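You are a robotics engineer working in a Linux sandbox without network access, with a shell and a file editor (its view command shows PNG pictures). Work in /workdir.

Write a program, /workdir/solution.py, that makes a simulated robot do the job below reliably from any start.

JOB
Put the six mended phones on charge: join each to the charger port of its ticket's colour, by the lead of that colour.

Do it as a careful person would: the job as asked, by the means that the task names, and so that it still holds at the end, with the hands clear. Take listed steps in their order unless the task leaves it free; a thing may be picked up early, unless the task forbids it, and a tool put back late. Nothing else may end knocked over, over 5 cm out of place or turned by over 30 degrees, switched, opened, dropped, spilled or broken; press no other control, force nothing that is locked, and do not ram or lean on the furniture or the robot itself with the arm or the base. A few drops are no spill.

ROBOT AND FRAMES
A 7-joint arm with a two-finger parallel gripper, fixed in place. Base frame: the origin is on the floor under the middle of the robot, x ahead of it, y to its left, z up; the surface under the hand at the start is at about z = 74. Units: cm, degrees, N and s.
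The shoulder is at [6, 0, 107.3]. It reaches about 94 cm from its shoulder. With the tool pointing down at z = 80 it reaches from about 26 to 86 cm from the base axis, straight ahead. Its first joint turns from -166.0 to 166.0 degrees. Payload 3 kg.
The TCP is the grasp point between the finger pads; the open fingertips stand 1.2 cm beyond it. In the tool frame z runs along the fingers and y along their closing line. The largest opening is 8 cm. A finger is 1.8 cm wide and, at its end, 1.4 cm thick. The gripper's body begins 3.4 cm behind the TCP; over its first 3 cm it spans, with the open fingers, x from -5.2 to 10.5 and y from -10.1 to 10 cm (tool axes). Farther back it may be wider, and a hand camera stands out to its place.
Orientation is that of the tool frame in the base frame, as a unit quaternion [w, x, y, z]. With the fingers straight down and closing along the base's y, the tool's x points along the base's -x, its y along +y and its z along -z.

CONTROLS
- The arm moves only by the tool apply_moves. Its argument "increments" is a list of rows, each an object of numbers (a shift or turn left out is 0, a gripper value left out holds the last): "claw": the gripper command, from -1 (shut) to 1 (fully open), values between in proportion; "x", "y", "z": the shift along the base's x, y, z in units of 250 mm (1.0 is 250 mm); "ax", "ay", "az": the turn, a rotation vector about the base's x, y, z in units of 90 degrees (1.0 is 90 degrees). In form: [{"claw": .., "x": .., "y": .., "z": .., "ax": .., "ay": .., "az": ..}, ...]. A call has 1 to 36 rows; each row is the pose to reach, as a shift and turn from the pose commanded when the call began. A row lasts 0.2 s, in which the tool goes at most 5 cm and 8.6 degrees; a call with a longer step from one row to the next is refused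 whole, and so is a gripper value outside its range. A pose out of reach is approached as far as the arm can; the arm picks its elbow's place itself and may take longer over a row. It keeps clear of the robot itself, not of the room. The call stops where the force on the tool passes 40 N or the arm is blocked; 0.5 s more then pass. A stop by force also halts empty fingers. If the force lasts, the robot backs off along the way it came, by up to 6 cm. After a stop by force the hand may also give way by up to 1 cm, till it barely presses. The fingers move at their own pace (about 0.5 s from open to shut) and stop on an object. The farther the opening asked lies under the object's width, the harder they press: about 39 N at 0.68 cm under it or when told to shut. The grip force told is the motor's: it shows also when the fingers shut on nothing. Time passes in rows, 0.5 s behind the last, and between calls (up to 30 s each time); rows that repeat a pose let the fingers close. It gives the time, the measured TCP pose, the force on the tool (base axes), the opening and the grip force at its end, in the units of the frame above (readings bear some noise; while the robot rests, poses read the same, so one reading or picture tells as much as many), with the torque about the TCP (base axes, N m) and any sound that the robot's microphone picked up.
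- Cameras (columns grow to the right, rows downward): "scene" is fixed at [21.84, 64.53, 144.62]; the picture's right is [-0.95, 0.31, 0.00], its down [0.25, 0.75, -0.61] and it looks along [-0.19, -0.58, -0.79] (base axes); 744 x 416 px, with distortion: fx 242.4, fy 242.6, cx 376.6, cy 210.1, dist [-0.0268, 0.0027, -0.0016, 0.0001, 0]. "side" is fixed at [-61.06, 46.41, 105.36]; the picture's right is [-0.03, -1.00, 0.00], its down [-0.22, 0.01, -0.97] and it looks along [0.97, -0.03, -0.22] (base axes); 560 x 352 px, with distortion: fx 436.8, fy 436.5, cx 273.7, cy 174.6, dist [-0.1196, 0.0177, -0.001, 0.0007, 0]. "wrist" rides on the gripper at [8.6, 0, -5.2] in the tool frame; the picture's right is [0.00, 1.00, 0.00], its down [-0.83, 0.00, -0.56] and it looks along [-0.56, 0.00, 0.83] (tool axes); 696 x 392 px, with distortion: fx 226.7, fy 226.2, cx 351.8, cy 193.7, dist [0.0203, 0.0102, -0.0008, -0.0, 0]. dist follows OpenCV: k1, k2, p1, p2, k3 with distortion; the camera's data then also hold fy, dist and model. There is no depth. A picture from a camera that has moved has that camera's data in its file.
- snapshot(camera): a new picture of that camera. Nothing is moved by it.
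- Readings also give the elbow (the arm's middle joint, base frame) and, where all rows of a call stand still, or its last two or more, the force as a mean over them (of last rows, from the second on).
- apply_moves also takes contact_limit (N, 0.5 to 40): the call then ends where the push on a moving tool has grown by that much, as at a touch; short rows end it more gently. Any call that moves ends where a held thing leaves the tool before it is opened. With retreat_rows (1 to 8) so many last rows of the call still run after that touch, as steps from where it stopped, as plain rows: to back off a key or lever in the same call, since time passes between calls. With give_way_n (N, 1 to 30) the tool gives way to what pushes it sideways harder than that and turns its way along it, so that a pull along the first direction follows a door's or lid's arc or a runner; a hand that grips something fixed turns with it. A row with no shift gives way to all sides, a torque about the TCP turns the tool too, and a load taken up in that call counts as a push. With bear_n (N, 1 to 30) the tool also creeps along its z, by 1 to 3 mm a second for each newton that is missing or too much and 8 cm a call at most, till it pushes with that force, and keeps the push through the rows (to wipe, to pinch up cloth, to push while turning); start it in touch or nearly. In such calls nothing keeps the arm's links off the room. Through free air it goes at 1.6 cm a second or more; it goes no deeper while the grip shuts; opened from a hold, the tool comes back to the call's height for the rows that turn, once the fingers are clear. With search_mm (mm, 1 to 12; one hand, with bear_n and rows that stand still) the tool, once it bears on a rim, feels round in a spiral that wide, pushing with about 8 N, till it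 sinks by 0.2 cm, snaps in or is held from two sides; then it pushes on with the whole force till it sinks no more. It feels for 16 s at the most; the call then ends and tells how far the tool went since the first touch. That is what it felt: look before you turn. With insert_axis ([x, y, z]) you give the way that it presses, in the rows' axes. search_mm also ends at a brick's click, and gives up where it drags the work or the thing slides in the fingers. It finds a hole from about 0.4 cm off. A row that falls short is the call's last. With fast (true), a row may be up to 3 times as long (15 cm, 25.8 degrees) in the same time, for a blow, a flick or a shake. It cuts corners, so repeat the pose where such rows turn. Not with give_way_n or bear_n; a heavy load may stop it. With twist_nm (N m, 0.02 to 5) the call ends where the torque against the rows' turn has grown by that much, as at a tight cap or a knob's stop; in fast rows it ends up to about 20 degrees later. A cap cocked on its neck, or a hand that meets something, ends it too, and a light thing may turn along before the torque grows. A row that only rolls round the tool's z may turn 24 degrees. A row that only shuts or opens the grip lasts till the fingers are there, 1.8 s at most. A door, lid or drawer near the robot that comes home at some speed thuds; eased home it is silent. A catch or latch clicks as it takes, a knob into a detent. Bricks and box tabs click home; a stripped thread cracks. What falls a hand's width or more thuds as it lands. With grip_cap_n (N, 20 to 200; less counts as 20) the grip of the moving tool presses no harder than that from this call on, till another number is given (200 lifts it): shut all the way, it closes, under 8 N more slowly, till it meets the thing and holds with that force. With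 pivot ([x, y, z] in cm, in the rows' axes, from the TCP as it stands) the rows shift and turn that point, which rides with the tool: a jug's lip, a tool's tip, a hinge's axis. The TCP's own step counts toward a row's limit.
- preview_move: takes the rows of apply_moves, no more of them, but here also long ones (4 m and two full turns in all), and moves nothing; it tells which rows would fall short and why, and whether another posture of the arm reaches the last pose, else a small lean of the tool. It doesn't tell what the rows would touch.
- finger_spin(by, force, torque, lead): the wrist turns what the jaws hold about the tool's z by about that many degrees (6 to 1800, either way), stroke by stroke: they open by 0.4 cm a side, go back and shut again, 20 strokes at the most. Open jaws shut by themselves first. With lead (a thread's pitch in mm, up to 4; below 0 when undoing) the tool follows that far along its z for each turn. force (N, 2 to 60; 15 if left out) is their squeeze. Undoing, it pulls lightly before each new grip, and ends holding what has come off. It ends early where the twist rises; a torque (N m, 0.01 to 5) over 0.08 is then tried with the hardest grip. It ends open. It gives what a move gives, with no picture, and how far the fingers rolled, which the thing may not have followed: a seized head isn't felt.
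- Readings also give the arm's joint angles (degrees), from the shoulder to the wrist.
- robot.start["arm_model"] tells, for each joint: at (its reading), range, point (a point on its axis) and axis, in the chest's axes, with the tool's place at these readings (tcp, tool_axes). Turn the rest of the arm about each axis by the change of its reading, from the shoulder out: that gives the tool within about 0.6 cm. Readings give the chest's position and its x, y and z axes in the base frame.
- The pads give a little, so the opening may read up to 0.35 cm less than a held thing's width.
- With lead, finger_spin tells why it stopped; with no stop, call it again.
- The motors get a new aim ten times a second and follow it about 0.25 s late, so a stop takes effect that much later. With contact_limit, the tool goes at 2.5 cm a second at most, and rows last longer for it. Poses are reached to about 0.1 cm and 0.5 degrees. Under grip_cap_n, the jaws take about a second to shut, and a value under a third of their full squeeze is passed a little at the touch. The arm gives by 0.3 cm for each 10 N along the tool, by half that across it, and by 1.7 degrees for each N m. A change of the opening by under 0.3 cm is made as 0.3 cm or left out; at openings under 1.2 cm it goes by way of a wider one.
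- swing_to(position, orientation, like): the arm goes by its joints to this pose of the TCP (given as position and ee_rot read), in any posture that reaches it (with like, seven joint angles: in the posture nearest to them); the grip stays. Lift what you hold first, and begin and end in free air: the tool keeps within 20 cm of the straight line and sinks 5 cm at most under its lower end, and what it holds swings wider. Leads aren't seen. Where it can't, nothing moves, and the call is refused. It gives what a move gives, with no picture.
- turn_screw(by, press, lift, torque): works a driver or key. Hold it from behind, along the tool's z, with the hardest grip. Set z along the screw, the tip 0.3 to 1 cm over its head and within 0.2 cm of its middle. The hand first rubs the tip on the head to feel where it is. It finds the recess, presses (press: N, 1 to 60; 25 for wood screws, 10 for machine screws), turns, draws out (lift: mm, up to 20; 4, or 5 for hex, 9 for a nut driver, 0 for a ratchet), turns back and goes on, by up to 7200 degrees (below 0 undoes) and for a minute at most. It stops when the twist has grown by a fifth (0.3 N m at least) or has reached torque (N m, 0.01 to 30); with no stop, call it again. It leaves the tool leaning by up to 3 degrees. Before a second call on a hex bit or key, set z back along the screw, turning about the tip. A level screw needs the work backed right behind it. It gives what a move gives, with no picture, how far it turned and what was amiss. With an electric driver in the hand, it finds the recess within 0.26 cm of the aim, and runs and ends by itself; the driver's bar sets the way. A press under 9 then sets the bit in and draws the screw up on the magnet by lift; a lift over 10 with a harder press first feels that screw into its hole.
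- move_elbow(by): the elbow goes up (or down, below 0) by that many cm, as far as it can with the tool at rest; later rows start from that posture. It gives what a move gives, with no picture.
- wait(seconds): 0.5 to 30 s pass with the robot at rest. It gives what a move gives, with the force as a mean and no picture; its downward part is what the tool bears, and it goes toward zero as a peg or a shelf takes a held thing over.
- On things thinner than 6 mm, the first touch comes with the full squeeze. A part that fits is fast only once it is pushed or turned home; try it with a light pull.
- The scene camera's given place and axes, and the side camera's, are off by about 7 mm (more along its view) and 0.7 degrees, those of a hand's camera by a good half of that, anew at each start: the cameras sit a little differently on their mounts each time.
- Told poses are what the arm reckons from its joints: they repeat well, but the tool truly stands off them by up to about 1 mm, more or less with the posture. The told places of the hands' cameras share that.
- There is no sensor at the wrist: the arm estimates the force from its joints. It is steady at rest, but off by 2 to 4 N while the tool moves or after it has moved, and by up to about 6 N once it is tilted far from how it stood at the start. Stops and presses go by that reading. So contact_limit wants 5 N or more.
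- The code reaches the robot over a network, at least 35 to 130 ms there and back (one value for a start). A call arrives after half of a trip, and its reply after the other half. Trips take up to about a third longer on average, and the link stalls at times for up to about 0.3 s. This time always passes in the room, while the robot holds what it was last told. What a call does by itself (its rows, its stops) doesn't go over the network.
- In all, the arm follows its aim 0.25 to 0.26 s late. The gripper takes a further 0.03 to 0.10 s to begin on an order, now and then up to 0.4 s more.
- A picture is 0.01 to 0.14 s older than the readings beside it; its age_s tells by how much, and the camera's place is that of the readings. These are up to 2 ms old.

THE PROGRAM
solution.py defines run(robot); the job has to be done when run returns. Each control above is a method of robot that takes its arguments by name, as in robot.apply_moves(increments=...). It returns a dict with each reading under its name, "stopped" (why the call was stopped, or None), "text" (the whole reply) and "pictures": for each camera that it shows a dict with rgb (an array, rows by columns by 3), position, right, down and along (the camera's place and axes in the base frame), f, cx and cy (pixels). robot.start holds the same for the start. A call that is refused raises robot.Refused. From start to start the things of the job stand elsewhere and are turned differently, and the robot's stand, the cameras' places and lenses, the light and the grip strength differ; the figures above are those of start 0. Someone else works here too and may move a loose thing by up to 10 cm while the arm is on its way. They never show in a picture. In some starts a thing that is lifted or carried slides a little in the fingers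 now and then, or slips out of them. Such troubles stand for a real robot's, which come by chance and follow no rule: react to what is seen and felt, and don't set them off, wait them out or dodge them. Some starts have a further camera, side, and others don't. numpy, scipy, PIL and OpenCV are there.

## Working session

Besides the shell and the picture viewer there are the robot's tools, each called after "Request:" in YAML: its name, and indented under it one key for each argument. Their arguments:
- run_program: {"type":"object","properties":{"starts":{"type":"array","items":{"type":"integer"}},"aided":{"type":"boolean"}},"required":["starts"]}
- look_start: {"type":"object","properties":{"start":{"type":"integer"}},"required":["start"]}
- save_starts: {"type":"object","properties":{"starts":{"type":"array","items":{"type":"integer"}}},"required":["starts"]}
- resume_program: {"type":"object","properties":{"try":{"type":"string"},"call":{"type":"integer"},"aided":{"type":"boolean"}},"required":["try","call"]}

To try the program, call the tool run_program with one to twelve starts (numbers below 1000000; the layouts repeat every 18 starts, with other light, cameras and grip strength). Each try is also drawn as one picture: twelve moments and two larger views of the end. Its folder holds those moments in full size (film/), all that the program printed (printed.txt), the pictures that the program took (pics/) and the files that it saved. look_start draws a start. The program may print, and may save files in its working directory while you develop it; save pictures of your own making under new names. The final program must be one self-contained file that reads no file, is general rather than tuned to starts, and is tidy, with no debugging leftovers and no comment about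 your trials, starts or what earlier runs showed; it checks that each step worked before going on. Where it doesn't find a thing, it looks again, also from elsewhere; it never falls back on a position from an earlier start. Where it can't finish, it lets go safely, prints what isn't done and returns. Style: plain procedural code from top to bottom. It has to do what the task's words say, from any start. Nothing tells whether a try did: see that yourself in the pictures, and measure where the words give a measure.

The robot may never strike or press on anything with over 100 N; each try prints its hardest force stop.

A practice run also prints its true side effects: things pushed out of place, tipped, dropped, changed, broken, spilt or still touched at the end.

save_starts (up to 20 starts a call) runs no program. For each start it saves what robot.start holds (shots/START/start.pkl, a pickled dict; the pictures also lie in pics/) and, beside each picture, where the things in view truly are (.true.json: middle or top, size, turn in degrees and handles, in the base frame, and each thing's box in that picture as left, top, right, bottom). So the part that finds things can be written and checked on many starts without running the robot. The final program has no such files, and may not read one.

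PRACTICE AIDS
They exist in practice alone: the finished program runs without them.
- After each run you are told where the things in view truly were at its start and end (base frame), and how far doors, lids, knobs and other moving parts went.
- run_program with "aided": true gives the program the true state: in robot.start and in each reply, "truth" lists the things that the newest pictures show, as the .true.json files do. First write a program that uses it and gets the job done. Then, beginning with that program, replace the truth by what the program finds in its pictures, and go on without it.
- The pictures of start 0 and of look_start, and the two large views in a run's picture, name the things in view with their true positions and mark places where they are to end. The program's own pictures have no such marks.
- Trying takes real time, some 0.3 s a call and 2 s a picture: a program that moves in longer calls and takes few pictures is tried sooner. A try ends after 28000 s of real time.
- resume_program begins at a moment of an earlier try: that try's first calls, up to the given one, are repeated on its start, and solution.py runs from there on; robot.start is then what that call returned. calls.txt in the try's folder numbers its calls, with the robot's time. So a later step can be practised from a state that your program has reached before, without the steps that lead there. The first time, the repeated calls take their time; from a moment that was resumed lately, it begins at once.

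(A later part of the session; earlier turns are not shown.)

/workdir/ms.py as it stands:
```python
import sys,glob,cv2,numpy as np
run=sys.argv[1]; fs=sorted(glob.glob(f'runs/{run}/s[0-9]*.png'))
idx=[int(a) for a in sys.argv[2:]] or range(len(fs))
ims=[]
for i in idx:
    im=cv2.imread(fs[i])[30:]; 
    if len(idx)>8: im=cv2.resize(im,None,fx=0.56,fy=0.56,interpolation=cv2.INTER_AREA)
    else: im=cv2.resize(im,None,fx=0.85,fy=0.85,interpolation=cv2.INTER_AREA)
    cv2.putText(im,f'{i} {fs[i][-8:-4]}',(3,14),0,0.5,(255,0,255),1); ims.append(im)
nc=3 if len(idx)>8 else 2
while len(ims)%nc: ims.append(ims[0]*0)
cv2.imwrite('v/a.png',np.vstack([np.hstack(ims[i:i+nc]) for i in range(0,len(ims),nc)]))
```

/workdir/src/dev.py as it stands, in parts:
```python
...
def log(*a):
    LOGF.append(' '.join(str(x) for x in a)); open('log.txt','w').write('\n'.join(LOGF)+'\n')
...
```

Request:
run_program:
  starts: [0,1,2,3,4,5]

```text
start 0: the program ran to its end; ended at 1137 s after 763 calls; force stops 2, the hardest at 40 N; side effects: none; picture: runs/008_start0/film.png
truly, at the start (base frame, cm): yellow lead middle [13.6, 55.9, 74.2]; wide yellow plug middle [24.9, 61.3, 74.4], turned -77.0 degrees; slim yellow plug middle [26.0, 56.2, 74.3], turned -77.0 degrees; red lead middle [-4.4, 61.1, 74.3]; wide red plug middle [2.2, 71.4, 74.4], turned -41.0 degrees; slim red plug middle [6.0, 68.1, 74.3], turned -45.0 degrees; green lead middle [27.2, 32.8, 74.3]; wide green plug middle [37.1, 40.1, 74.5], turned -66.0 degrees; slim green plug middle [39.5, 35.2, 74.3], turned -65.0 degrees; purple lead middle [6.7, 62.3, 74.3]; wide purple plug middle [16.8, 69.3, 74.4], turned -65.0 degrees; slim purple plug middle [19.1, 64.6, 74.3], turned -65.0 degrees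; orange lead middle [47.8, 19.9, 74.2]; wide orange plug middle [50.9, 31.9, 74.4], turned -27.0 degrees; slim orange plug middle [55.5, 29.6, 74.3], turned -27.0 degrees; blue lead middle [29.5, 38.5, 74.3]
truly, at the end (base frame, cm): yellow lead middle [24.5, 57.5, 75.2]; wide yellow plug middle [33.8, 56.2, 75.0], turned -18.0 degrees; slim yellow plug middle [14.3, 73.8, 74.4], turned -7.0 degrees; red lead middle [23.3, 52.5, 75.1]; wide red plug middle [30.0, 62.2, 76.4], turned -46.0 degrees; slim red plug middle [21.1, 49.3, 74.6], turned 16.0 degrees; green lead middle [23.9, 53.9, 75.7]; wide green plug middle [36.6, 55.7, 76.4], turned -46.0 degrees; slim green plug middle [25.1, 67.2, 76.6], turned -38.0 degrees; purple lead middle [33.6, 42.5, 75.2]; wide purple plug middle [41.0, 51.1, 76.5], turned -43.0 degrees; slim purple plug middle [46.1, 46.2, 76.6], turned -49.0 degrees; orange lead middle [36.2, 46.0, 77.2]; wide orange plug middle [32.2, 59.8, 76.5], turned -40.0 degrees; slim orange plug middle [52.1, 40.2, 76.6], turned -54.0 degrees; blue lead middle [31.9, 42.5, 75.3]
home 10 turns 23

start 1: the program ran to its end; ended at 1059 s after 724 calls; force stops 0; side effects: none; picture: runs/008_start1/film.png
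truly, at the start (base frame, cm): yellow lead middle [16.6, 45.6, 74.2]; wide yellow plug middle [27.2, 52.0, 74.4], turned -68.0 degrees; slim yellow plug middle [29.0, 47.1, 74.3], turned -72.0 degrees; red lead middle [1.9, 49.4, 74.1]; wide red plug middle [5.3, 61.2, 74.4], turned -27.0 degrees; slim red plug middle [9.9, 59.0, 74.3], turned -29.0 degrees; green lead middle [33.8, 26.9, 74.2]; wide green plug middle [42.1, 36.0, 74.4], turned -55.0 degrees; slim green plug middle [45.1, 31.8, 74.3], turned -55.0 degrees; purple lead middle [10.5, 51.0, 74.3]; wide purple plug middle [19.3, 59.8, 74.4], turned -51.0 degrees; slim purple plug middle [21.7, 55.9, 74.3], turned -57.0 degrees; orange lead middle [43.4, 25.8, 74.2]; wide orange plug middle [51.4, 35.8, 74.4], turned -60.0 degrees; slim orange plug middle [54.0, 31.3, 74.3], turned -60.0 degrees; blue lead middle [34.1, 35.0, 74.2]
truly, at the end (base frame, cm): yellow lead middle [33.3, 43.9, 74.9]; wide yellow plug middle [38.0, 54.2, 76.4], turned -43.0 degrees; slim yellow plug middle [31.1, 56.0, 74.4], turned -145.0 degrees; red lead middle [20.8, 57.0, 75.1]; wide red plug middle [33.5, 58.7, 76.4], turned -46.0 degrees; slim red plug middle [22.4, 69.9, 76.6], turned -41.0 degrees; green lead middle [31.8, 51.2, 75.3]; wide green plug middle [40.0, 52.1, 76.5], turned -49.0 degrees; slim green plug middle [28.5, 63.8, 76.6], turned -39.0 degrees; purple lead middle [36.7, 39.4, 75.4]; wide purple plug middle [44.5, 47.6, 76.4], turned -43.0 degrees; slim purple plug middle [49.6, 42.7, 76.6], turned -52.0 degrees; orange lead middle [40.6, 37.0, 75.0]; wide orange plug middle [35.6, 53.6, 75.2], turned -18.0 degrees; slim orange plug middle [55.8, 36.6, 76.6], turned -46.0 degrees; blue lead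 middle [44.6, 33.9, 75.2]
home 11 turns 23

start 2: the program ran to its end; ended at 1103 s after 777 calls; force stops 0; side effects: none; picture: runs/008_start2/film.png
truly, at the start (base frame, cm): yellow lead middle [19.7, 44.1, 74.3]; wide yellow plug middle [19.8, 56.5, 74.4], turned -13.0 degrees; slim yellow plug middle [24.9, 55.4, 74.3], turned -11.0 degrees; red lead middle [-4.8, 66.0, 74.4]; wide red plug middle [-1.6, 77.5, 74.4], turned -35.0 degrees; slim red plug middle [3.6, 75.8, 74.3], turned -31.0 degrees; green lead middle [30.0, 31.3, 74.2]; wide green plug middle [37.3, 41.4, 74.4], turned -48.0 degrees; slim green plug middle [40.7, 37.5, 74.3], turned -48.0 degrees; purple lead middle [-3.5, 61.4, 74.2]; wide purple plug middle [7.0, 68.6, 74.4], turned -67.0 degrees; slim purple plug middle [8.5, 63.6, 74.3], turned -65.0 degrees; orange lead middle [46.9, 16.1, 74.2]; wide orange plug middle [46.5, 28.6, 74.4], turned -10.0 degrees; slim orange plug middle [51.6, 27.6, 74.3], turned -10.0 degrees; blue lead middle [18.7, 41.5, 74.4]
truly, at the end (base frame, cm): yellow lead middle [23.6, 46.3, 74.7]; wide yellow plug middle [27.3, 57.8, 76.3], turned -44.0 degrees; slim yellow plug middle [28.2, 56.4, 74.4], turned 4.0 degrees; red lead middle [9.9, 60.7, 75.1]; wide red plug middle [22.9, 62.3, 76.4], turned -48.0 degrees; slim red plug middle [11.8, 73.4, 76.6], turned -42.0 degrees; green lead middle [16.3, 54.3, 75.2]; wide green plug middle [29.4, 55.6, 76.4], turned -47.0 degrees; slim green plug middle [17.8, 67.3, 76.6], turned -44.0 degrees; purple lead middle [27.3, 40.9, 75.1]; wide purple plug middle [33.9, 51.3, 76.4], turned -46.0 degrees; slim purple plug middle [38.9, 46.2, 76.6], turned -49.0 degrees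; orange lead middle [28.2, 43.0, 75.6]; wide orange plug middle [25.2, 60.0, 76.4], turned -43.0 degrees; slim orange plug middle [45.1, 40.2, 76.6], turned -48.0 degrees; blue lead middle [34.1, 39.0, 75.0]
home 11 turns 23

start 3: the program ran to its end; ended at 1234 s after 797 calls; force stops 0; side effects: none; picture: runs/008_start3/film.png
truly, at the start (base frame, cm): yellow lead middle [12.6, 51.3, 74.2]; wide yellow plug middle [22.6, 59.4, 74.4], turned -59.0 degrees; slim yellow plug middle [24.0, 54.8, 74.3], turned -63.0 degrees; red lead middle [5.8, 63.0, 74.3]; wide red plug middle [5.7, 75.5, 74.4], turned -11.0 degrees; slim red plug middle [10.7, 74.4, 74.3], turned -12.0 degrees; green lead middle [34.5, 25.6, 74.2]; wide green plug middle [37.4, 37.6, 74.4], turned -26.0 degrees; slim green plug middle [42.1, 35.4, 74.3], turned -26.0 degrees; purple lead middle [8.3, 57.1, 74.3]; wide purple plug middle [15.5, 67.2, 74.4], turned -44.0 degrees; slim purple plug middle [19.0, 63.4, 74.3], turned -48.0 degrees; orange lead middle [42.9, 23.6, 74.2]; wide orange plug middle [47.9, 35.0, 74.4], turned -36.0 degrees; slim orange plug middle [52.1, 31.9, 74.3], turned -36.0 degrees; blue lead middle [20.4, 47.2, 74.2]
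truly, at the end (base frame, cm): yellow lead middle [30.4, 51.9, 76.1]; wide yellow plug middle [34.3, 57.9, 76.3], turned -49.0 degrees; slim yellow plug middle [43.8, 45.2, 74.6], turned -169.0 degrees; red lead middle [27.8, 57.6, 76.7]; wide red plug middle [30.1, 62.1, 76.4], turned -41.0 degrees; slim red plug middle [19.4, 72.5, 76.6], turned -8.0 degrees; green lead middle [27.4, 53.4, 75.7]; wide green plug middle [36.6, 55.6, 76.3], turned -42.0 degrees; slim green plug middle [25.1, 67.0, 76.6], turned -31.0 degrees; purple lead middle [39.5, 41.1, 76.1]; wide purple plug middle [40.4, 26.7, 75.2], turned 115.0 degrees; slim purple plug middle [45.8, 46.4, 76.6], turned -59.0 degrees; orange lead middle [38.7, 47.5, 77.1]; wide orange plug middle [32.1, 60.0, 76.4], turned -46.0 degrees; slim orange plug middle [35.6, 47.8, 75.2], turned 107.0 degrees; blue lead middle [28.9, 52.4, 75.4]
home 11 turns 23

start 4: the program ran to its end; ended at 1071 s after 826 calls; force stops 1, the hardest at 40 N; side effects: none; picture: runs/008_start4/film.png
truly, at the start (base frame, cm): yellow lead middle [12.0, 52.0, 74.4]; wide yellow plug middle [22.6, 58.5, 74.4], turned -71.0 degrees; slim yellow plug middle [24.3, 53.7, 74.3], turned -72.0 degrees; red lead middle [-3.9, 57.8, 74.2]; wide red plug middle [-1.3, 70.0, 74.4], turned -24.0 degrees; slim red plug middle [3.4, 67.8, 74.3], turned -24.0 degrees; green lead middle [25.1, 33.8, 74.2]; wide green plug middle [35.5, 40.6, 74.4], turned -68.0 degrees; slim green plug middle [37.5, 35.3, 74.3], turned -64.0 degrees; purple lead middle [11.1, 53.8, 74.3]; wide purple plug middle [13.1, 66.4, 74.4], turned -25.0 degrees; slim purple plug middle [17.8, 63.8, 74.4], turned -19.0 degrees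; orange lead middle [35.9, 32.2, 74.3]; wide orange plug middle [40.8, 42.5, 74.4], turned -50.0 degrees; slim orange plug middle [47.1, 39.8, 74.3], turned -49.0 degrees; blue lead middle [22.1, 47.8, 74.2]
truly, at the end (base frame, cm): yellow lead middle [25.6, 49.6, 74.6]; wide yellow plug middle [30.8, 61.4, 76.4], turned -48.0 degrees; slim yellow plug middle [33.7, 57.7, 74.3], turned -19.0 degrees; red lead middle [13.7, 64.1, 75.2]; wide red plug middle [26.4, 65.7, 76.4], turned -44.0 degrees; slim red plug middle [15.3, 77.0, 76.6], turned -43.0 degrees; green lead middle [26.4, 45.0, 74.8]; wide green plug middle [33.0, 59.1, 76.4], turned -45.0 degrees; slim green plug middle [38.9, 40.3, 74.3], turned -83.0 degrees; purple lead middle [29.2, 51.1, 75.3]; wide purple plug middle [37.4, 54.8, 76.3], turned -45.0 degrees; slim purple plug middle [42.4, 49.8, 76.6], turned -53.0 degrees; orange lead middle [33.9, 45.7, 75.2]; wide orange plug middle [36.2, 56.2, 77.8], turned -120.0 degrees; slim orange plug middle [48.7, 43.6, 76.6], turned -46.0 degrees; blue lead middle [36.4, 43.7, 75.7]
home 9 turns 23

start 5: the program ran to its end; ended at 1201 s after 807 calls; force stops 1, the hardest at 50 N; side effects: none; picture: runs/008_start5/film.png
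truly, at the start (base frame, cm): yellow lead middle [15.7, 47.5, 74.3]; wide yellow plug middle [25.9, 54.6, 74.4], turned -66.0 degrees; slim yellow plug middle [27.9, 49.9, 74.3], turned -67.0 degrees; red lead middle [-5.3, 60.4, 74.2]; wide red plug middle [3.3, 69.4, 74.4], turned -56.0 degrees; slim red plug middle [6.2, 65.1, 74.3], turned -56.0 degrees; green lead middle [26.6, 21.3, 74.2]; wide green plug middle [31.9, 32.6, 74.4], turned -36.0 degrees; slim green plug middle [35.9, 29.4, 74.3], turned -40.0 degrees; purple lead middle [11.8, 51.6, 74.3]; wide purple plug middle [13.4, 63.7, 74.4], turned -20.0 degrees; slim purple plug middle [18.3, 62.4, 74.3], turned -19.0 degrees; orange lead middle [43.1, 12.2, 74.2]; wide orange plug middle [47.3, 23.9, 74.4], turned -32.0 degrees; slim orange plug middle [51.7, 21.1, 74.3], turned -32.0 degrees; blue lead middle [22.5, 31.0, 74.2]
truly, at the end (base frame, cm): yellow lead middle [24.8, 43.4, 75.5]; wide yellow plug middle [30.9, 54.1, 76.4], turned -40.0 degrees; slim yellow plug middle [33.6, 48.3, 75.0], turned -75.0 degrees; red lead middle [22.0, 55.2, 76.2]; wide red plug middle [26.5, 58.6, 76.4], turned -41.0 degrees; slim red plug middle [15.4, 69.8, 76.6], turned -40.0 degrees; green lead middle [31.3, 41.8, 75.4]; wide green plug middle [33.1, 52.0, 76.4], turned -42.0 degrees; slim green plug middle [45.7, 44.5, 77.5], turned -57.0 degrees; purple lead middle [29.2, 41.2, 75.2]; wide purple plug middle [37.4, 47.7, 76.4], turned -45.0 degrees; slim purple plug middle [42.4, 42.7, 76.6], turned -52.0 degrees; orange lead middle [32.5, 39.9, 75.3]; wide orange plug middle [28.7, 56.5, 76.4], turned -44.0 degrees; slim orange plug middle [48.5, 36.6, 76.6], turned -54.0 degrees; blue lead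 middle [39.4, 39.4, 76.3]
home 12 turns 23
```

```bash
cd /workdir && cat > lg.py <<'E'
import sys,re
for run in sys.argv[1:]:
    print('==',run); cur=''
    for l in open(f'runs/{run}/log.txt'):
        l=l.rstrip(); w=re.findall(r'\[w(\d+)\]',l); l=re.sub(r' \[w\d+\]','',l); l=re.sub(r'\s+',' ',l).replace('[ ','[').replace(' ]',']').replace('. ',' ').replace('.]',']')
        t=l.split()
        if t[0].isdigit():
            if cur: print(cur)
            cur=re.sub(r' plug of',' /',l.split(' t ')[0]).replace('wide ','W').replace('slim ','S')+(f' w{w[0]}' if w else '')
        elif t[0]=='inspect':
            g=re.findall(r'\[([^\]]*)\]',l); z=float(g[0].split()[2]); a=[float(x) for x in g[1].split()]; s=min(float(x) for x in g[2].split())
            if z>0.55 or abs(a[1])>6 or abs(a[2])>10 or s<0.6: cur+=f' |I z{z} p{a[1]:.0f} r{a[2]:.0f} s{s}'
        elif t[0]=='plan':
            d=eval(l[l.index('{'):l.index('}')+1])
            if d['cost']>0.8: cur+=f" |P{d['cost']} e{d['entry']} h{d['hold']}"
            if 'way -1' in l: cur+=' REV'
        elif t[0]=='grip':
            g=float(t[1])
            if not(abs(g-1.52)<.04 or abs(g-1.14)<.04): cur+=f' |G{g}'
        elif t[0]=='held':
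            g=re.findall(r'\[([^\]]*)\]',l); A=[float(x) for x in (g[0]+' '+g[1]).split()]; B=[float(x) for x in (g[2]+' '+g[3]).split()]; d=[b-a for a,b in zip(A,B)]
            if abs(d[0])>.2 or abs(d[2])>.1 or abs(d[4])>4 or abs(d[5])>5 or float(g[4])<.5 or float(t[-2])>0.02: cur+=f' |H dx{d[0]:.2f} dz{d[2]:.2f} p{d[4]:.0f} r{d[5]:.0f} s{g[4]} c{t[-2]} g{t[-1]} w{w[0] if w else ""}'
        elif t[0]=='push':
            f=max(int(x) for x in re.findall(r':\[(-?\d+),',l)); last=re.findall(r':(-?[\d.]+):\[',l)[-1]
            cur+=f" |{'OK' if t[1]=='True' else 'FAIL'} {f}N gap{last}"
        elif t[0]=='STOP': cur+=' |STOP'+('' if 'as much as' in l else '!'+' '.join(t[4:11]))+re.findall(r'\[[^\]]*\]',l)[-3]
        elif t[0]=='socket': pass
        elif t[0]=='support': pass
        else: cur+=' |'+l.strip()[:70]
    print(cur)
E
python lg.py 008_start0 008_start1 008_start2
```

```text
== 008_start0
0 Wblue / 12 [-9.4 -0 0.4] [30 0 0] w11 |OK 13N gap-0.04
1 Sblue / 11 [-6.2 -4.3 0.3] [40 0 0] w17 |H dx0.01 dz0.00 p1 r-0 s0.31 c0.0 g1.13 w |put down [-8 -23.8 0]
2 Sblue / 11 [-7.4 -24.1 0.3] [-40 0 0] w23 |I z0.29 p-5 r4 s0.0 |I z0.82 p-0 r90 s0.69 |I z0.3 p-5 r2 s0.0
3 Sblue / 11 [-7.9 -24.3 0.6] [-50 0 90] w32 |I z0.27 p-3 r7 s0.0 |I z1.01 p6 r87 s0.58 |I z0.28 p-5 r5 s0.0
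4 Sblue / 11 [-1 -5.1 0.3] [10 0 0] w41 |I z0.35 p-0 r-2 s0.0 |I z0.39 p-0 r-1 s0.05 |I z0.37 p-0 r-1 s0.05
5 Wyellow / 11 [-5.6 10.7 0.4] [-30 0 0] w50 |OK 10N gap0.09
6 Syellow / 10 [-3.9 4.3 0.3] [30 0 0] w56 |OK 10N gap-0.07
7 Wgreen / 9 [-11.8 -12.8 0.4] [-20 0 0] w62 |OK 13N gap-0.02
8 Sgreen / 8 [-13.1 -18.3 0.3] [-50 0 0] w68 |P1.01 e-1.5 h-0.85 |OK 10N gap-0.12
9 Worange / 7 [-7.9 -28.4 0.4] [20 0 0] w74 |OK 11N gap0.01
10 Sorange / 6 [-7.4 -28.1 0.3] [-60 0 0] w80 |OK 9N gap0.06
11 Spurple / 5 [-7.2 17.1 0.3] [-20 0 0] w86 |OK 9N gap-0.04
12 Wpurple / 4 [-4.4 21.6 0.4] [40 0 0] w92 |OK 12N gap0.06
13 Wred / 3 [-14.4 33.5 0.4] [60 0 0] w98 |OK 16N gap-0.0
14 Sred / 2 [-12.1 -3.3 0.3] [-100 0 0] w104 |I z0.64 p12 r-4 s0.76 |P7.47 e-3.5 h0.26 REV |put down [-14.4 21.6 0]
15 Sred / 2 [-12.1 22.4 0.6] [-40 0 90] w109 |I z0.3 p12 r4 s0.51 |P3.02 e-1.25 h-0.85 |STOP[-12.72 23.12 0.38]
16 Sred / 2 [-12 22.4 0.6] [-40 0 90] w114 |I z0.34 p10 r4 s0.53 |P4.18 e-1.5 h-0.85 |STOP[-12.83 23.4 0.39]
17 Sred / 2 [-11.9 22.4 0.6] [-40 0 90] w119 |I z0.37 p10 r5 s0.53 |P4.02 e-1.25 h-0.85 |STOP!1: the force on the tool passed[-12.28 23.02 0.69] |G0.58 |STOP[-13.11 23.82 0.66] |H dx-0.11 dz0.01 p-0 r0 s0.21 c0.0 g0.58 w |put down [-10.8 31.4 0]
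18 Sred / 2 [-9.7 29.6 0.6] [-10 0 90] w125 |I z0.64 p15 r-3 s0.36 |G0.64 |H dx-0.15 dz0.01 p-3 r0 s0.15 c0.0 g0.64 w |put down [-19.2 27.8 0]
19 Sblue / 2 [-8.5 -22.3 0.6] [-90 0 90] w131 |I z0.72 p-0 r95 s0.57 |P1.33 e1.25 h-0.26 |G0.61 |put down [-16.6 -26.8 0]
20 Sred / 2 [-18.3 28 0.6] [10 0 90] w136 |I z0.17 p3 r-4 s0.32 |G0.64 |H dx0.27 dz-0.01 p1 r-1 s0.26 c0.0 g0.61 w |put down [-18.8 16.4 0]
21 Sblue / 2 [-10.5 3.1 0.3] [0 0 0] w142 |I z1.06 p17 r71 s0.9 |P14.64 e-5.0 h-0.85 |STOP[-12.39 2.88 0.27]
22 Sred / 2 [-21.9 19.6 0.6] [60 0 90] w147 |I z0.7 p1 r88 s0.95 |G0.61 |put down [-18.8 12.4 0]
23 Sblue / 2 [-9.7 3 0.6] [10 0 90] w152 |I z0.6 p8 r3 s0.41 |P17.39 e2.25 h-0.26 |STOP!3: the force on the tool passed[-9.54 2.97 0.12] |G0.67 |STOP[-9.79 2.78 0.23] |STOP[-9.47 2.62 4.1] |STOP[-9.33 2.54 4.95] |STOP[-8.64 -1.9 4.93] |put down [-14 -15.2 0] |STOP[-8.81 -1.85 7.05] |STOP[-8.93 -2.26 6.96] |STOP[-9.37 -3.45 6.39]
== 008_start1
0 Wyellow / 12 [-10.4 7.5 0.4] [-20 0 0] w10 |OK 15N gap-0.08
1 Syellow / 11 [-6.3 -2.9 0.3] [-10 0 0] w16 |P3.69 e3.25 h-0.26 |OK 10N gap-0.06
2 Wgreen / 10 [-11.2 -14.3 0.4] [-10 0 0] w22 |P0.92 e2.5 h-0.16 |OK 13N gap0.07
3 Sgreen / 9 [-11.8 -19.4 0.3] [-20 0 0] w28 |P1.69 e2.0 h-0.26 |G1.3 |H dx0.12 dz-0.01 p-0 r0 s0.43 c0.0 g1.29 w |put down [-7 14.2 0]
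4 Sgreen / 9 [-6.3 14.9 0.3] [50 0 0] w34 |I z0.55 p7 r3 s0.71 |P2.57 e3.0 h-0.26 |H dx-0.17 dz0.02 p-2 r-1 s0.1 c0.0 g1.12 w |put down [-13.6 5.2 0]
5 Sgreen / 9 [-12.2 6.5 0.3] [50 0 0] w40 |I z0.65 p12 r4 s0.87 |P0.95 e-2.0 h-0.85 |H dx0.01 dz0.04 p-3 r0 s0.47 c0.0 g1.15 w |OK 10N gap0.02
6 Worange / 8 [-2.3 12.1 0.4] [-40 0 0] w46 |I z0.57 p5 r0 s0.9 |P11.84 e-5.0 h-0.75 |STOP[-4.39 13.65 0.25]
7 Worange / 8 [-1.3 8.7 0.4] [-70 0 0] w51 |P69.97 e-4.5 h-0.75 |STOP[-3.19 12.67 0.48] |STOP[-4.11 12.51 0.42]
8 Worange / 8 [-2.4 8.1 0.4] [-70 0 0] w56 |P10.07 e-3.0 h-0.75 |STOP[-3.13 9.51 0.26]
9 Worange / 8 [-2.4 8 0.4] [-70 0 0] w61 |P10.01 e-3.0 h-0.75 |STOP[-3.11 9.52 0.25]
10 Sorange / 8 [-9.8 -11.3 0.3] [-90 0 0] w66 |I z0.55 p8 r5 s0.9 |OK 9N gap-0.14
11 Wblue / 7 [-4.7 -4.9 0.4] [20 0 0] w72 |G1.48 |OK 9N gap0.01
12 Sblue / 6 [-3.1 -9.2 0.3] [30 0 0] w78 |OK 10N gap-0.1
13 Spurple / 5 [-11.3 14.6 0.3] [-10 0 0] w84 |P1.35 e1.5 h-0.26 |STOP[-8.59 1.49 8.97] |H dx-0.01 dz-0.03 p1 r1 s0.24 c0.0 g1.14 w |put down [-9.8 -15 0]
14 Spurple / 5 [-8.9 -14.7 0.3] [-40 0 0] w90 |OK 9N gap0.11
15 Wpurple / 4 [-10 16.5 0.4] [70 0 0] w96 |OK 11N gap0.07
16 Sred / 3 [-17.7 24.8 0.3] [20 0 0] w102 |OK 12N gap-0.02
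17 Wred / 2 [-18.7 32.1 0.4] [70 0 0] w108 |OK 17N gap0.18
18 Worange / 1 [-3.2 3.1 0.4] [60 0 0] w114 |I z1.24 p25 r28 s0.75 |P18.19 e-2.5 h-0.75 |STOP[-5.24 1.29 1.76]
19 Worange / 1 [-3.1 3 0.4] [50 0 0] w119 |I z1.12 p24 r18 s0.68 |P24.19 e-3.75 h-0.75 |STOP[-6.16 0.46 1.86]
20 Worange / 1 [-3.1 2.9 0.4] [50 0 0] w124 |I z1.07 p23 r12 s0.7 |P22.47 e-3.75 h-0.75 |STOP[-6.2 0.47 1.78]
21 Worange / 1 [-3.1 2.9 0.4] [50 0 0] w129 |I z1.13 p24 r15 s0.71 |P23.28 e-3.75 h-0.75 |STOP[-6.15 0.51 1.89]
22 Worange / 1 [-3.1 2.9 0.4] [50 0 0] w134 |I z1.23 p24 r16 s0.69 |P24.15 e-5.0 h-0.75 |STOP[-7.11 -0.49 0.44] |STOP[-6.84 0.07 0.43]
23 Worange / 1 [-3 2.8 0.4] [40 0 0] w139 |I z1.19 p25 r16 s0.69 |P21.21 e-4.75 h-0.75 |STOP[-6.21 0.64 0.37]
== 008_start2
0 Wblue / 12 [-6.3 -4.7 0.4] [-20 0 0] w10 |OK 13N gap-0.02
1 Sblue / 11 [-7.8 -9.9 0.3] [-10 0 0] w16 |OK 9N gap-0.17
2 Spurple / 10 [-10.4 18.9 0.3] [-20 0 0] w22 |OK 9N gap-0.06
3 Wpurple / 9 [-8.5 17.9 0.4] [70 0 0] w28 |OK 18N gap-0.02
4 Sred / 8 [-5.2 31 0.3] [20 0 0] w34 |OK 11N gap-0.06
5 Wred / 7 [-7.7 36 0.4] [20 0 0] w40 |OK 12N gap-0.05
6 Wyellow / 6 [-8.6 4.3 0.4] [50 0 0] w46 |OK 13N gap-0.04
7 Syellow / 5 [-4.1 1.8 0.3] [70 0 0] w52 |P3.66 e-3.5 h-0.85 |STOP[-4.48 0.98 2.33] |H dx0.00 dz0.00 p0 r0 s0 c0.0 g0.0 w |put down [-12.2 26.2 0]
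8 Syellow / 5 [-1.5 0.4 0.3] [50 0 0] w58 |P22.4 e-3.0 h-0.85 |STOP[-2.73 -0.87 0.41]
9 Syellow / 5 [-1.4 0.5 0.3] [50 0 0] w63 |P21.42 e-3.25 h-0.85 |STOP[-2.78 -1.07 0.4]
10 Syellow / 5 [-1.4 0.6 0.3] [50 0 0] w68 |P20.64 e-3.0 h-0.85 |STOP[-2.88 -1.19 0.33]
11 Wgreen / 5 [-5.9 -17.1 0.4] [0 0 0] w73 |P2.54 e-3.25 h-0.75 |OK 11N gap-0.04
12 Sgreen / 4 [-2.1 -23.2 0.3] [10 0 0] w79 |OK 9N gap-0.14
13 Worange / 3 [-8.4 -32.8 0.4] [30 0 0] w85 |STOP[-2.64 4.69 2.63] |OK 7N gap-0.01
14 Sorange / 2 [-9 -29 0.3] [-70 0 0] w91 |P1.45 e-1.5 h-0.85 |OK 10N gap-0.17
15 Syellow / 1 [-0.9 1.5 0.3] [90 0 0] w97 |I z0.31 p2 r1 s0.14 |I z0.24 p3 r-1 s0.18 |I z0.28 p3 r1 s0.13
16 Syellow / 1 [-0.9 1.5 0.3] [90 0 0] w106 |I z0.28 p2 r1 s0.11 |I z0.37 p-3 r-0 s0.03 |I z0.44 p3 r-1 s0.5
17 Syellow / 1 [-0.9 1.5 0.3] [90 0 0] w115 |I z0.35 p3 r1 s0.11 |I z0.3 p2 r1 s0.18 |I z0.32 p1 r-1 s0.16
18 Syellow / 1 [-1 1.5 0.3] [90 0 0] w124 |I z0.37 p1 r1 s0.14 |I z0.29 p4 r-1 s0.0 |I z0.4 p-1 r-1 s0.16
19 Syellow / 1 [-1.1 1.4 0.3] [90 0 0] w133 |I z0.32 p2 r0 s0.11 |I z0.39 p-3 r-0 s0.03 |I z0.39 p2 r-0 s0.5
20 Syellow / 1 [-1.1 1.4 0.3] [90 0 0] w142 |I z0.35 p4 r0 s0.11 |I z0.39 p-0 r0 s0.09 |I z0.41 p3 r1 s0.5
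21 Syellow / 1 [-1 1.5 0.3] [90 0 0] w151 |I z0.43 p2 r-1 s0.08 |I z0.38 p-2 r-0 s0.09 |I z0.45 p-2 r-1 s0.21
22 Syellow / 1 [-1 1.5 0.3] [90 0 0] w160 |I z0.34 p3 r-0 s0.11 |I z0.29 p5 r-1 s0.0 |I z0.45 p2 r1 s0.47
23 Syellow / 1 [-0.9 1.5 0.3] [90 0 0] w169 |I z0.34 p-3 r0 s0.29 |I z0.46 p3 r-2 s0.45 |I z0.78 p9 r3 s0.23
```

```bash
cd /workdir && python lg.py 008_start3 008_start4 008_start5; python ms.py 008_start0 0 1 2 5 6 7 8 9 10 11 12 13 14 15 19 20 21 24; cp v/a.png v/b.png; python ms.py 008_start1 0 1 2 3 4 5 6 7 10 11 12 13 14 15 16 17 18 24
```

```text
== 008_start3
0 Wblue / 12 [-6.9 -0.1 0.4] [-30 0 0] w11 |OK 15N gap-0.07
1 Sblue / 11 [-5.5 -8 0.3] [-10 0 0] w17 |OK 9N gap-0.1
2 Wyellow / 10 [-8.4 11.1 0.4] [-10 0 0] w23 |OK 11N gap0.09
3 Syellow / 9 [-4.3 4.3 0.3] [30 0 0] w29 |STOP[-3.43 4.95 0.48]
4 Syellow / 9 [-4.3 4.3 0.3] [30 0 0] w34 |OK 9N gap-0.07
5 Wgreen / 8 [-13.4 -14.9 0.4] [20 0 0] w40 |P2.02 e3.0 h-0.16 |OK 14N gap0.04
6 Sgreen / 7 [-9.9 -20.1 0.3] [-40 0 0] w46 |P1.66 e-2.0 h-0.85 |STOP[-6.22 13.37 8.93] |H dx0.04 dz0.01 p0 r0 s0.37 c0.0 g1.15 w |OK 11N gap-0.1
7 Sorange / 6 [-7 -29.3 0.3] [10 0 0] w52 |OK 10N gap-0.12
8 Worange / 5 [-5.8 -23.3 0.4] [-20 0 0] w58 |STOP[-2.31 4.75 2.71] |FAIL 26N gap0.84 |FAIL 27N gap0.88 |H dx0.00 dz-0.01 p-0 r-0 s0.48 c0.0 g1.51 w |OK 10N gap-0.05
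9 Spurple / 4 [-7.9 16.4 0.3] [0 0 0] w66 |P1.49 e0.75 h-0.26 |STOP[-6.56 -0.67 8.9] |OK 8N gap0.04
10 Wpurple / 3 [-5.6 22.6 0.4] [50 0 0] w72 |P6.2 e-5.0 h-0.75 |H dx0.62 dz0.14 p-7 r-1 s0.2 c0.0 g1.51 w |put down [-11 -9.6 0]
11 Wpurple / 3 [-8.3 -12.8 0.4] [-70 0 0] w78 |I z0.64 p8 r-1 s0.83 |P1.64 e2.75 h-0.16 |STOP[-7.73 -15.37 0.51]
12 Wpurple / 3 [-8.3 -12.7 0.4] [-70 0 0] w83 |P4.75 e4.0 h-0.16 |STOP[-7.13 -16.45 0.5]
13 Wpurple / 3 [-8.4 -12.8 0.4] [-70 0 0] w88 |I z0.59 p5 r1 s0.9 |P4.87 e4.25 h-0.16 |STOP[-7.04 -16.8 0.46] |H dx-0.22 dz0.01 p-1 r0 s0.25 c0.0 g1.51 w |put down [-19.4 -7.8 0]
14 Sred / 3 [-7.4 16.5 0.3] [80 0 0] w94 |OK 9N gap-0.05
15 Wred / 2 [-12.5 21.5 0.4] [50 0 0] w100 |OK 12N gap0.03
16 Wpurple / 1 [-17.1 -8.6 0.4] [-60 0 0] w106 |I z0.65 p-0 r16 s0.66 |P0.81 e-0.5 h-0.16 |G1.68 |H dx-0.26 dz0.00 p0 r2 s0.34 c0.0 g1.68 w |put down [-14.6 -19.4 0] |STOP[-13.36 -17.73 7.44]
17 Wpurple / 1 [-14.1 -15.4 0.4] [-50 0 0] w112 |I z0.61 p1 r7 s0.89 |G1.65 |H dx0.17 dz0.00 p-0 r3 s0.44 c0.0 g1.65 w |put down [-18.8 0.2 0]
18 Wpurple / 1 [-21.5 -3.2 0.4] [-80 0 0] w118 |I z0.42 p2 r3 s0.33 |I z0.8 p3 r5 s0.71 |G1.57 |H dx0.20 dz0.01 p-1 r0 s0.34 c0.0 g1.54 w |put down [-8 -22 0]
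19 Wpurple / 1 [-8.7 -19.1 0.4] [-20 0 0] w126 |I z-0.02 p4 r-9 s0.33 |G0.78 |H dx0.01 dz-0.01 p1 r1 s0.15 c0.0 g0.78 w |put down [-18.6 5.4 0]
20 Wpurple / 1 [-19.2 4.4 0.4] [0 0 0] w132 |I z1.26 p-12 r6 s0.66 |P3.6 e-3.25 h-0.75 |G0.84 |H dx0.00 dz0.00 p-0 r0 s0.09 c0.0 g0.84 w |put down [-16.2 -24.2 0]
21 Wpurple / 1 [-16 -20.9 0.8] [-40 0 90] w138 |I z0.83 p-0 r97 s0.91 |G0.78 |put down [-10.4 -28 0]
22 Wpurple / 1 [-11.7 -26.5 0.8] [-50 0 90] w143 |I z0.88 p0 r82 s0.86 |G0.78 |put down [-20.4 -28.8 0]
23 Wpurple / 1 [-18.8 -22.3 0.8] [-70 0 90] w148 |I z0.79 p8 r82 s0.45 |G0.84 |put down [-19.4 -31.4 0] |STOP[-19.19 -30.16 4.63]
== 008_start4
0 Wblue / 12 [-4.4 -2.5 0.4] [-20 0 0] w10 |OK 15N gap0.08
1 Sblue / 11 [-5 -8 0.3] [-10 0 0] w16 |OK 9N gap-0.06
2 Spurple / 10 [-8.7 12.6 0.3] [30 0 0] w22 |OK 8N gap-0.06
3 Wpurple / 9 [-10.1 17.3 0.4] [50 0 0] w28 |H dx0.03 dz-0.02 p-4 r-1 s0.7 c0.0 g1.47 w |OK 13N gap-0.05
4 Sred / 8 [-16.1 25.5 0.3] [20 0 0] w34 |OK 9N gap-0.01
5 Wred / 7 [-17.4 32 0.4] [60 0 0] w40 |OK 9N gap0.14
6 Wyellow / 6 [-11 -0.4 0.4] [50 0 0] w46 |P2.61 e2.0 h-0.16 |H dx-0.62 dz0.05 p-0 r-0 s0.7 c0.0 g1.5 w |STOP!2: the force on the tool passed[-0.8 1.57 2.14] |FAIL 31N gap0.1 |FAIL 34N gap0.2 |FAIL 35N gap0.28 |put down [-14.2 8 0]
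7 Wyellow / 6 [-13.2 8.9 0.4] [40 0 0] w54 |OK 17N gap-0.04
8 Syellow / 5 [-1.5 -3.2 0.3] [30 0 0] w60 |P10.19 e-3.25 h-0.85 |STOP[-3.55 -4.47 0.34]
9 Syellow / 5 [-1.6 -3.2 0.3] [30 0 0] w65 |I z0.41 p3 r-4 s0.57 |P9.19 e-3.25 h-0.85 |STOP[-3.49 -4.45 0.41]
10 Syellow / 5 [-1.4 -3.2 0.3] [30 0 0] w70 |I z0.35 p-0 r0 s0.52 |P10.34 e-3.25 h-0.85 |STOP[-3.5 -4.47 0.35]
11 Syellow / 5 [-1.6 -3.2 0.3] [30 0 0] w75 |I z0.41 p1 r-2 s0.52 |P9.5 e-3.25 h-0.85 |STOP[-3.44 -4.48 0.37]
12 Wgreen / 5 [-12.6 -16.4 0.4] [-20 0 0] w80 |P2.9 e3.75 h-0.16 |STOP[-5.23 -1.61 3.5] |FAIL 23N gap0.85 |H dx0.24 dz0.10 p-2 r2 s0.47 c0.0 g1.51 w |OK 20N gap0.08
13 Sgreen / 4 [-1 -1.4 0.3] [10 0 0] w87 |I z0.32 p-0 r-1 s0.03 |I z0.36 p-0 r0 s0.03 |I z0.32 p-1 r-2 s0.0
14 Sgreen / 4 [-1 -1.4 0.6] [10 0 90] w96 |I z0.3 p-1 r-1 s0.0 |I z0.37 p-1 r3 s0.0 |I z0.35 p-1 r-1 s0.03
15 Sgreen / 4 [-1 -1.4 0.6] [10 0 90] w105 |I z0.39 p-2 r-0 s0.0 |I z0.33 p-1 r3 s0.0 |I z0.39 p-1 r1 s0.03
16 Sgreen / 4 [-1 -1.4 0.6] [10 0 90] w114 |I z0.31 p-1 r-2 s0.0 |I z0.39 p-1 r4 s0.0 |I z0.31 p-2 r0 s0.0
17 Sorange / 4 [-5.3 -25.4 0.3] [-40 0 0] w123 |P1.54 e2.5 h-0.26 |OK 8N gap-0.13
18 Worange / 3 [-2.5 -3 0.8] [10 0 90] w129 |I z1.48 p-1 r87 s0.22 |I z1.82 p12 r82 s0.15 |I z1.01 p-1 r87 s0.0
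19 Worange / 2 [-4 -3.4 0.8] [-160 0 90] w138 |I z0.44 p5 r-1 s0.0 |I z0.46 p4 r2 s0.0 |I z0.35 p-0 r3 s0.0
20 Worange / 3 [-2.1 -2.9 0.8] [10 0 90] w147 |I z0.95 p-0 r98 s0.0 |I z1.88 p11 r89 s0.15 |I z1.57 p-1 r86 s0.21
21 Worange / 3 [-2.2 -2.9 0.8] [10 0 90] w156 |I z1.59 p1 r90 s0.17 |I z1.34 p3 r91 s0.14 |not there [{'wide': 0.32, 'slim': 0.43}, {'wide': 0.28, 'slim': 0.42},
22 Syellow / 2 [-2.4 -3.5 0.6] [20 0 90] w165 |I z0.35 p-3 r5 s0.53 |P28.66 e-3.5 h-0.85 |STOP[-4.2 -4.26 0.55]
23 Sgreen / 3 [-1 -1.7 0.3] [0 0 0] w170 |I z0.89 p2 r-1 s0.2 |I z0.49 p6 r0 s0.08 |I z0.43 p-1 r-0 s0.05
== 008_start5
0 Wyellow / 12 [-4.5 5.3 0.4] [-20 0 0] w10 |OK 11N gap0.06
1 Syellow / 11 [-5.4 -0.3 0.3] [-10 0 0] w16 |P5.37 e2.75 h-0.26 |STOP[-2.84 -1.77 0.19]
2 Syellow / 11 [-5.4 -0.2 0.3] [-10 0 0] w21 |P2.47 e-3.75 h-0.85 |OK 9N gap0.04
3 Wgreen / 10 [-15.9 -14.5 0.4] [10 0 0] w27 |OK 15N gap0.13
4 Sgreen / 9 [-13.6 -20.1 0.3] [-50 0 0] w33 |OK 8N gap0.23
5 Wblue / 8 [-14.1 -1.1 0.4] [30 0 0] w39 |OK 12N gap0.02
6 Sblue / 7 [-3.9 -6 0.3] [20 0 0] w45 |P3.05 e-3.5 h-0.85 |G0.35
7 Sblue / 7 [-1.5 -5.6 0.3] [0 0 0] w50 |I z0.4 p-2 r-1 s0.55 |P7.66 e-5.0 h-0.85 |STOP[-4.45 -5.48 0.23]
8 Sblue / 7 [-1.5 -6 0.3] [-10 0 0] w55 |P4.64 e-4.5 h-0.85 |STOP[-4.06 -5.48 0.19]
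9 Sblue / 7 [-1.5 -6.7 0.3] [-40 0 0] w60 |I z0.37 p0 r3 s0.56 |P18.05 e-4.75 h-0.85 |G0.19
10 Sred / 7 [-10.9 26.6 0.3] [-10 0 0] w65 |OK 8N gap0.07
11 Wred / 6 [-9.8 31.8 0.4] [0 0 0] w71 |OK 21N gap0.04
12 Worange / 5 [-11.1 -31.6 0.4] [10 0 0] w77 |STOP[-2.61 4.56 2.61] |FAIL 27N gap0.98 |STOP[-2.51 4.48 2.64] |FAIL 25N gap1.02 |FAIL 24N gap1.0 |put down [-13.8 -0.4 0]
13 Sorange / 5 [-11.3 -23.5 0.3] [-40 0 0] w85 |OK 8N gap0.07
14 Worange / 4 [-13.1 -0.5 0.4] [60 0 0] w91 |FAIL 27N gap0.97 |STOP[-2.68 4.65 2.64] |OK 4N gap0.06
15 Spurple / 3 [-3.7 16.5 0.3] [30 0 0] w98 |I z0.37 p0 r1 s0.58 |P3.59 e-3.5 h-0.85 |H dx-0.06 dz-0.01 p2 r-1 s0.37 c0.0 g1.12 w |OK 7N gap0.04
16 Wpurple / 2 [-5.3 20.7 0.4] [70 0 0] w104 |P4.59 e-5.0 h-0.75 |STOP[-7.03 15.73 0.41]
17 Wpurple / 2 [-5.4 20.6 0.4] [70 0 0] w109 |P8.03 e-4.75 h-0.75 |STOP[-6.51 11.62 9.01] |H dx-0.17 dz-0.04 p-2 r-0 s0.29 c0.0 g1.5 w |put down [-9 -6.8 0] |STOP!5: the force on the tool passed[-10.79 -16.56 18.26]
18 Wpurple / 2 [-4.7 -9.6 0.8] [-10 0 90] w115 |I z0.58 p-8 r0 s0.34 |I z0.5 p8 r0 s0.26 |I z0.27 p5 r5 s0.29
19 Wpurple / 2 [-4.4 -8.8 0.4] [-30 0 0] w124 |I z0.45 p0 r80 s0.33 |I z1.02 p24 r1 s0.62 |I z0.26 p7 r6 s0.25
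20 Sblue / 2 [-1.6 -7.6 0.3] [0 0 0] w133 |I z0.56 p0 r1 s0.37 |P12.56 e-4.75 h-0.55 |STOP[-3.92 -7.98 0.24]
21 Wpurple / 2 [-4.7 -8.6 0.4] [-10 0 0] w138 |I z1.11 p12 r6 s0.38 |P1.57 e-2.0 h-0.75 |G1.66 |H dx-0.25 dz0.02 p-2 r2 s0.25 c0.0 g1.66 w |put down [-20.6 -14.4 0]
22 Sblue / 2 [-3.7 -10.9 0.3] [-80 0 0] w144 |I z0.52 p8 r2 s0.89 |P1.92 e1.0 h-0.26 |OK 7N gap0.03
23 Wpurple / 1 [-20 -15.5 0.4] [-90 0 0] w150 |I z0.87 p15 r8 s0.83 |OK 12N gap0.2
```

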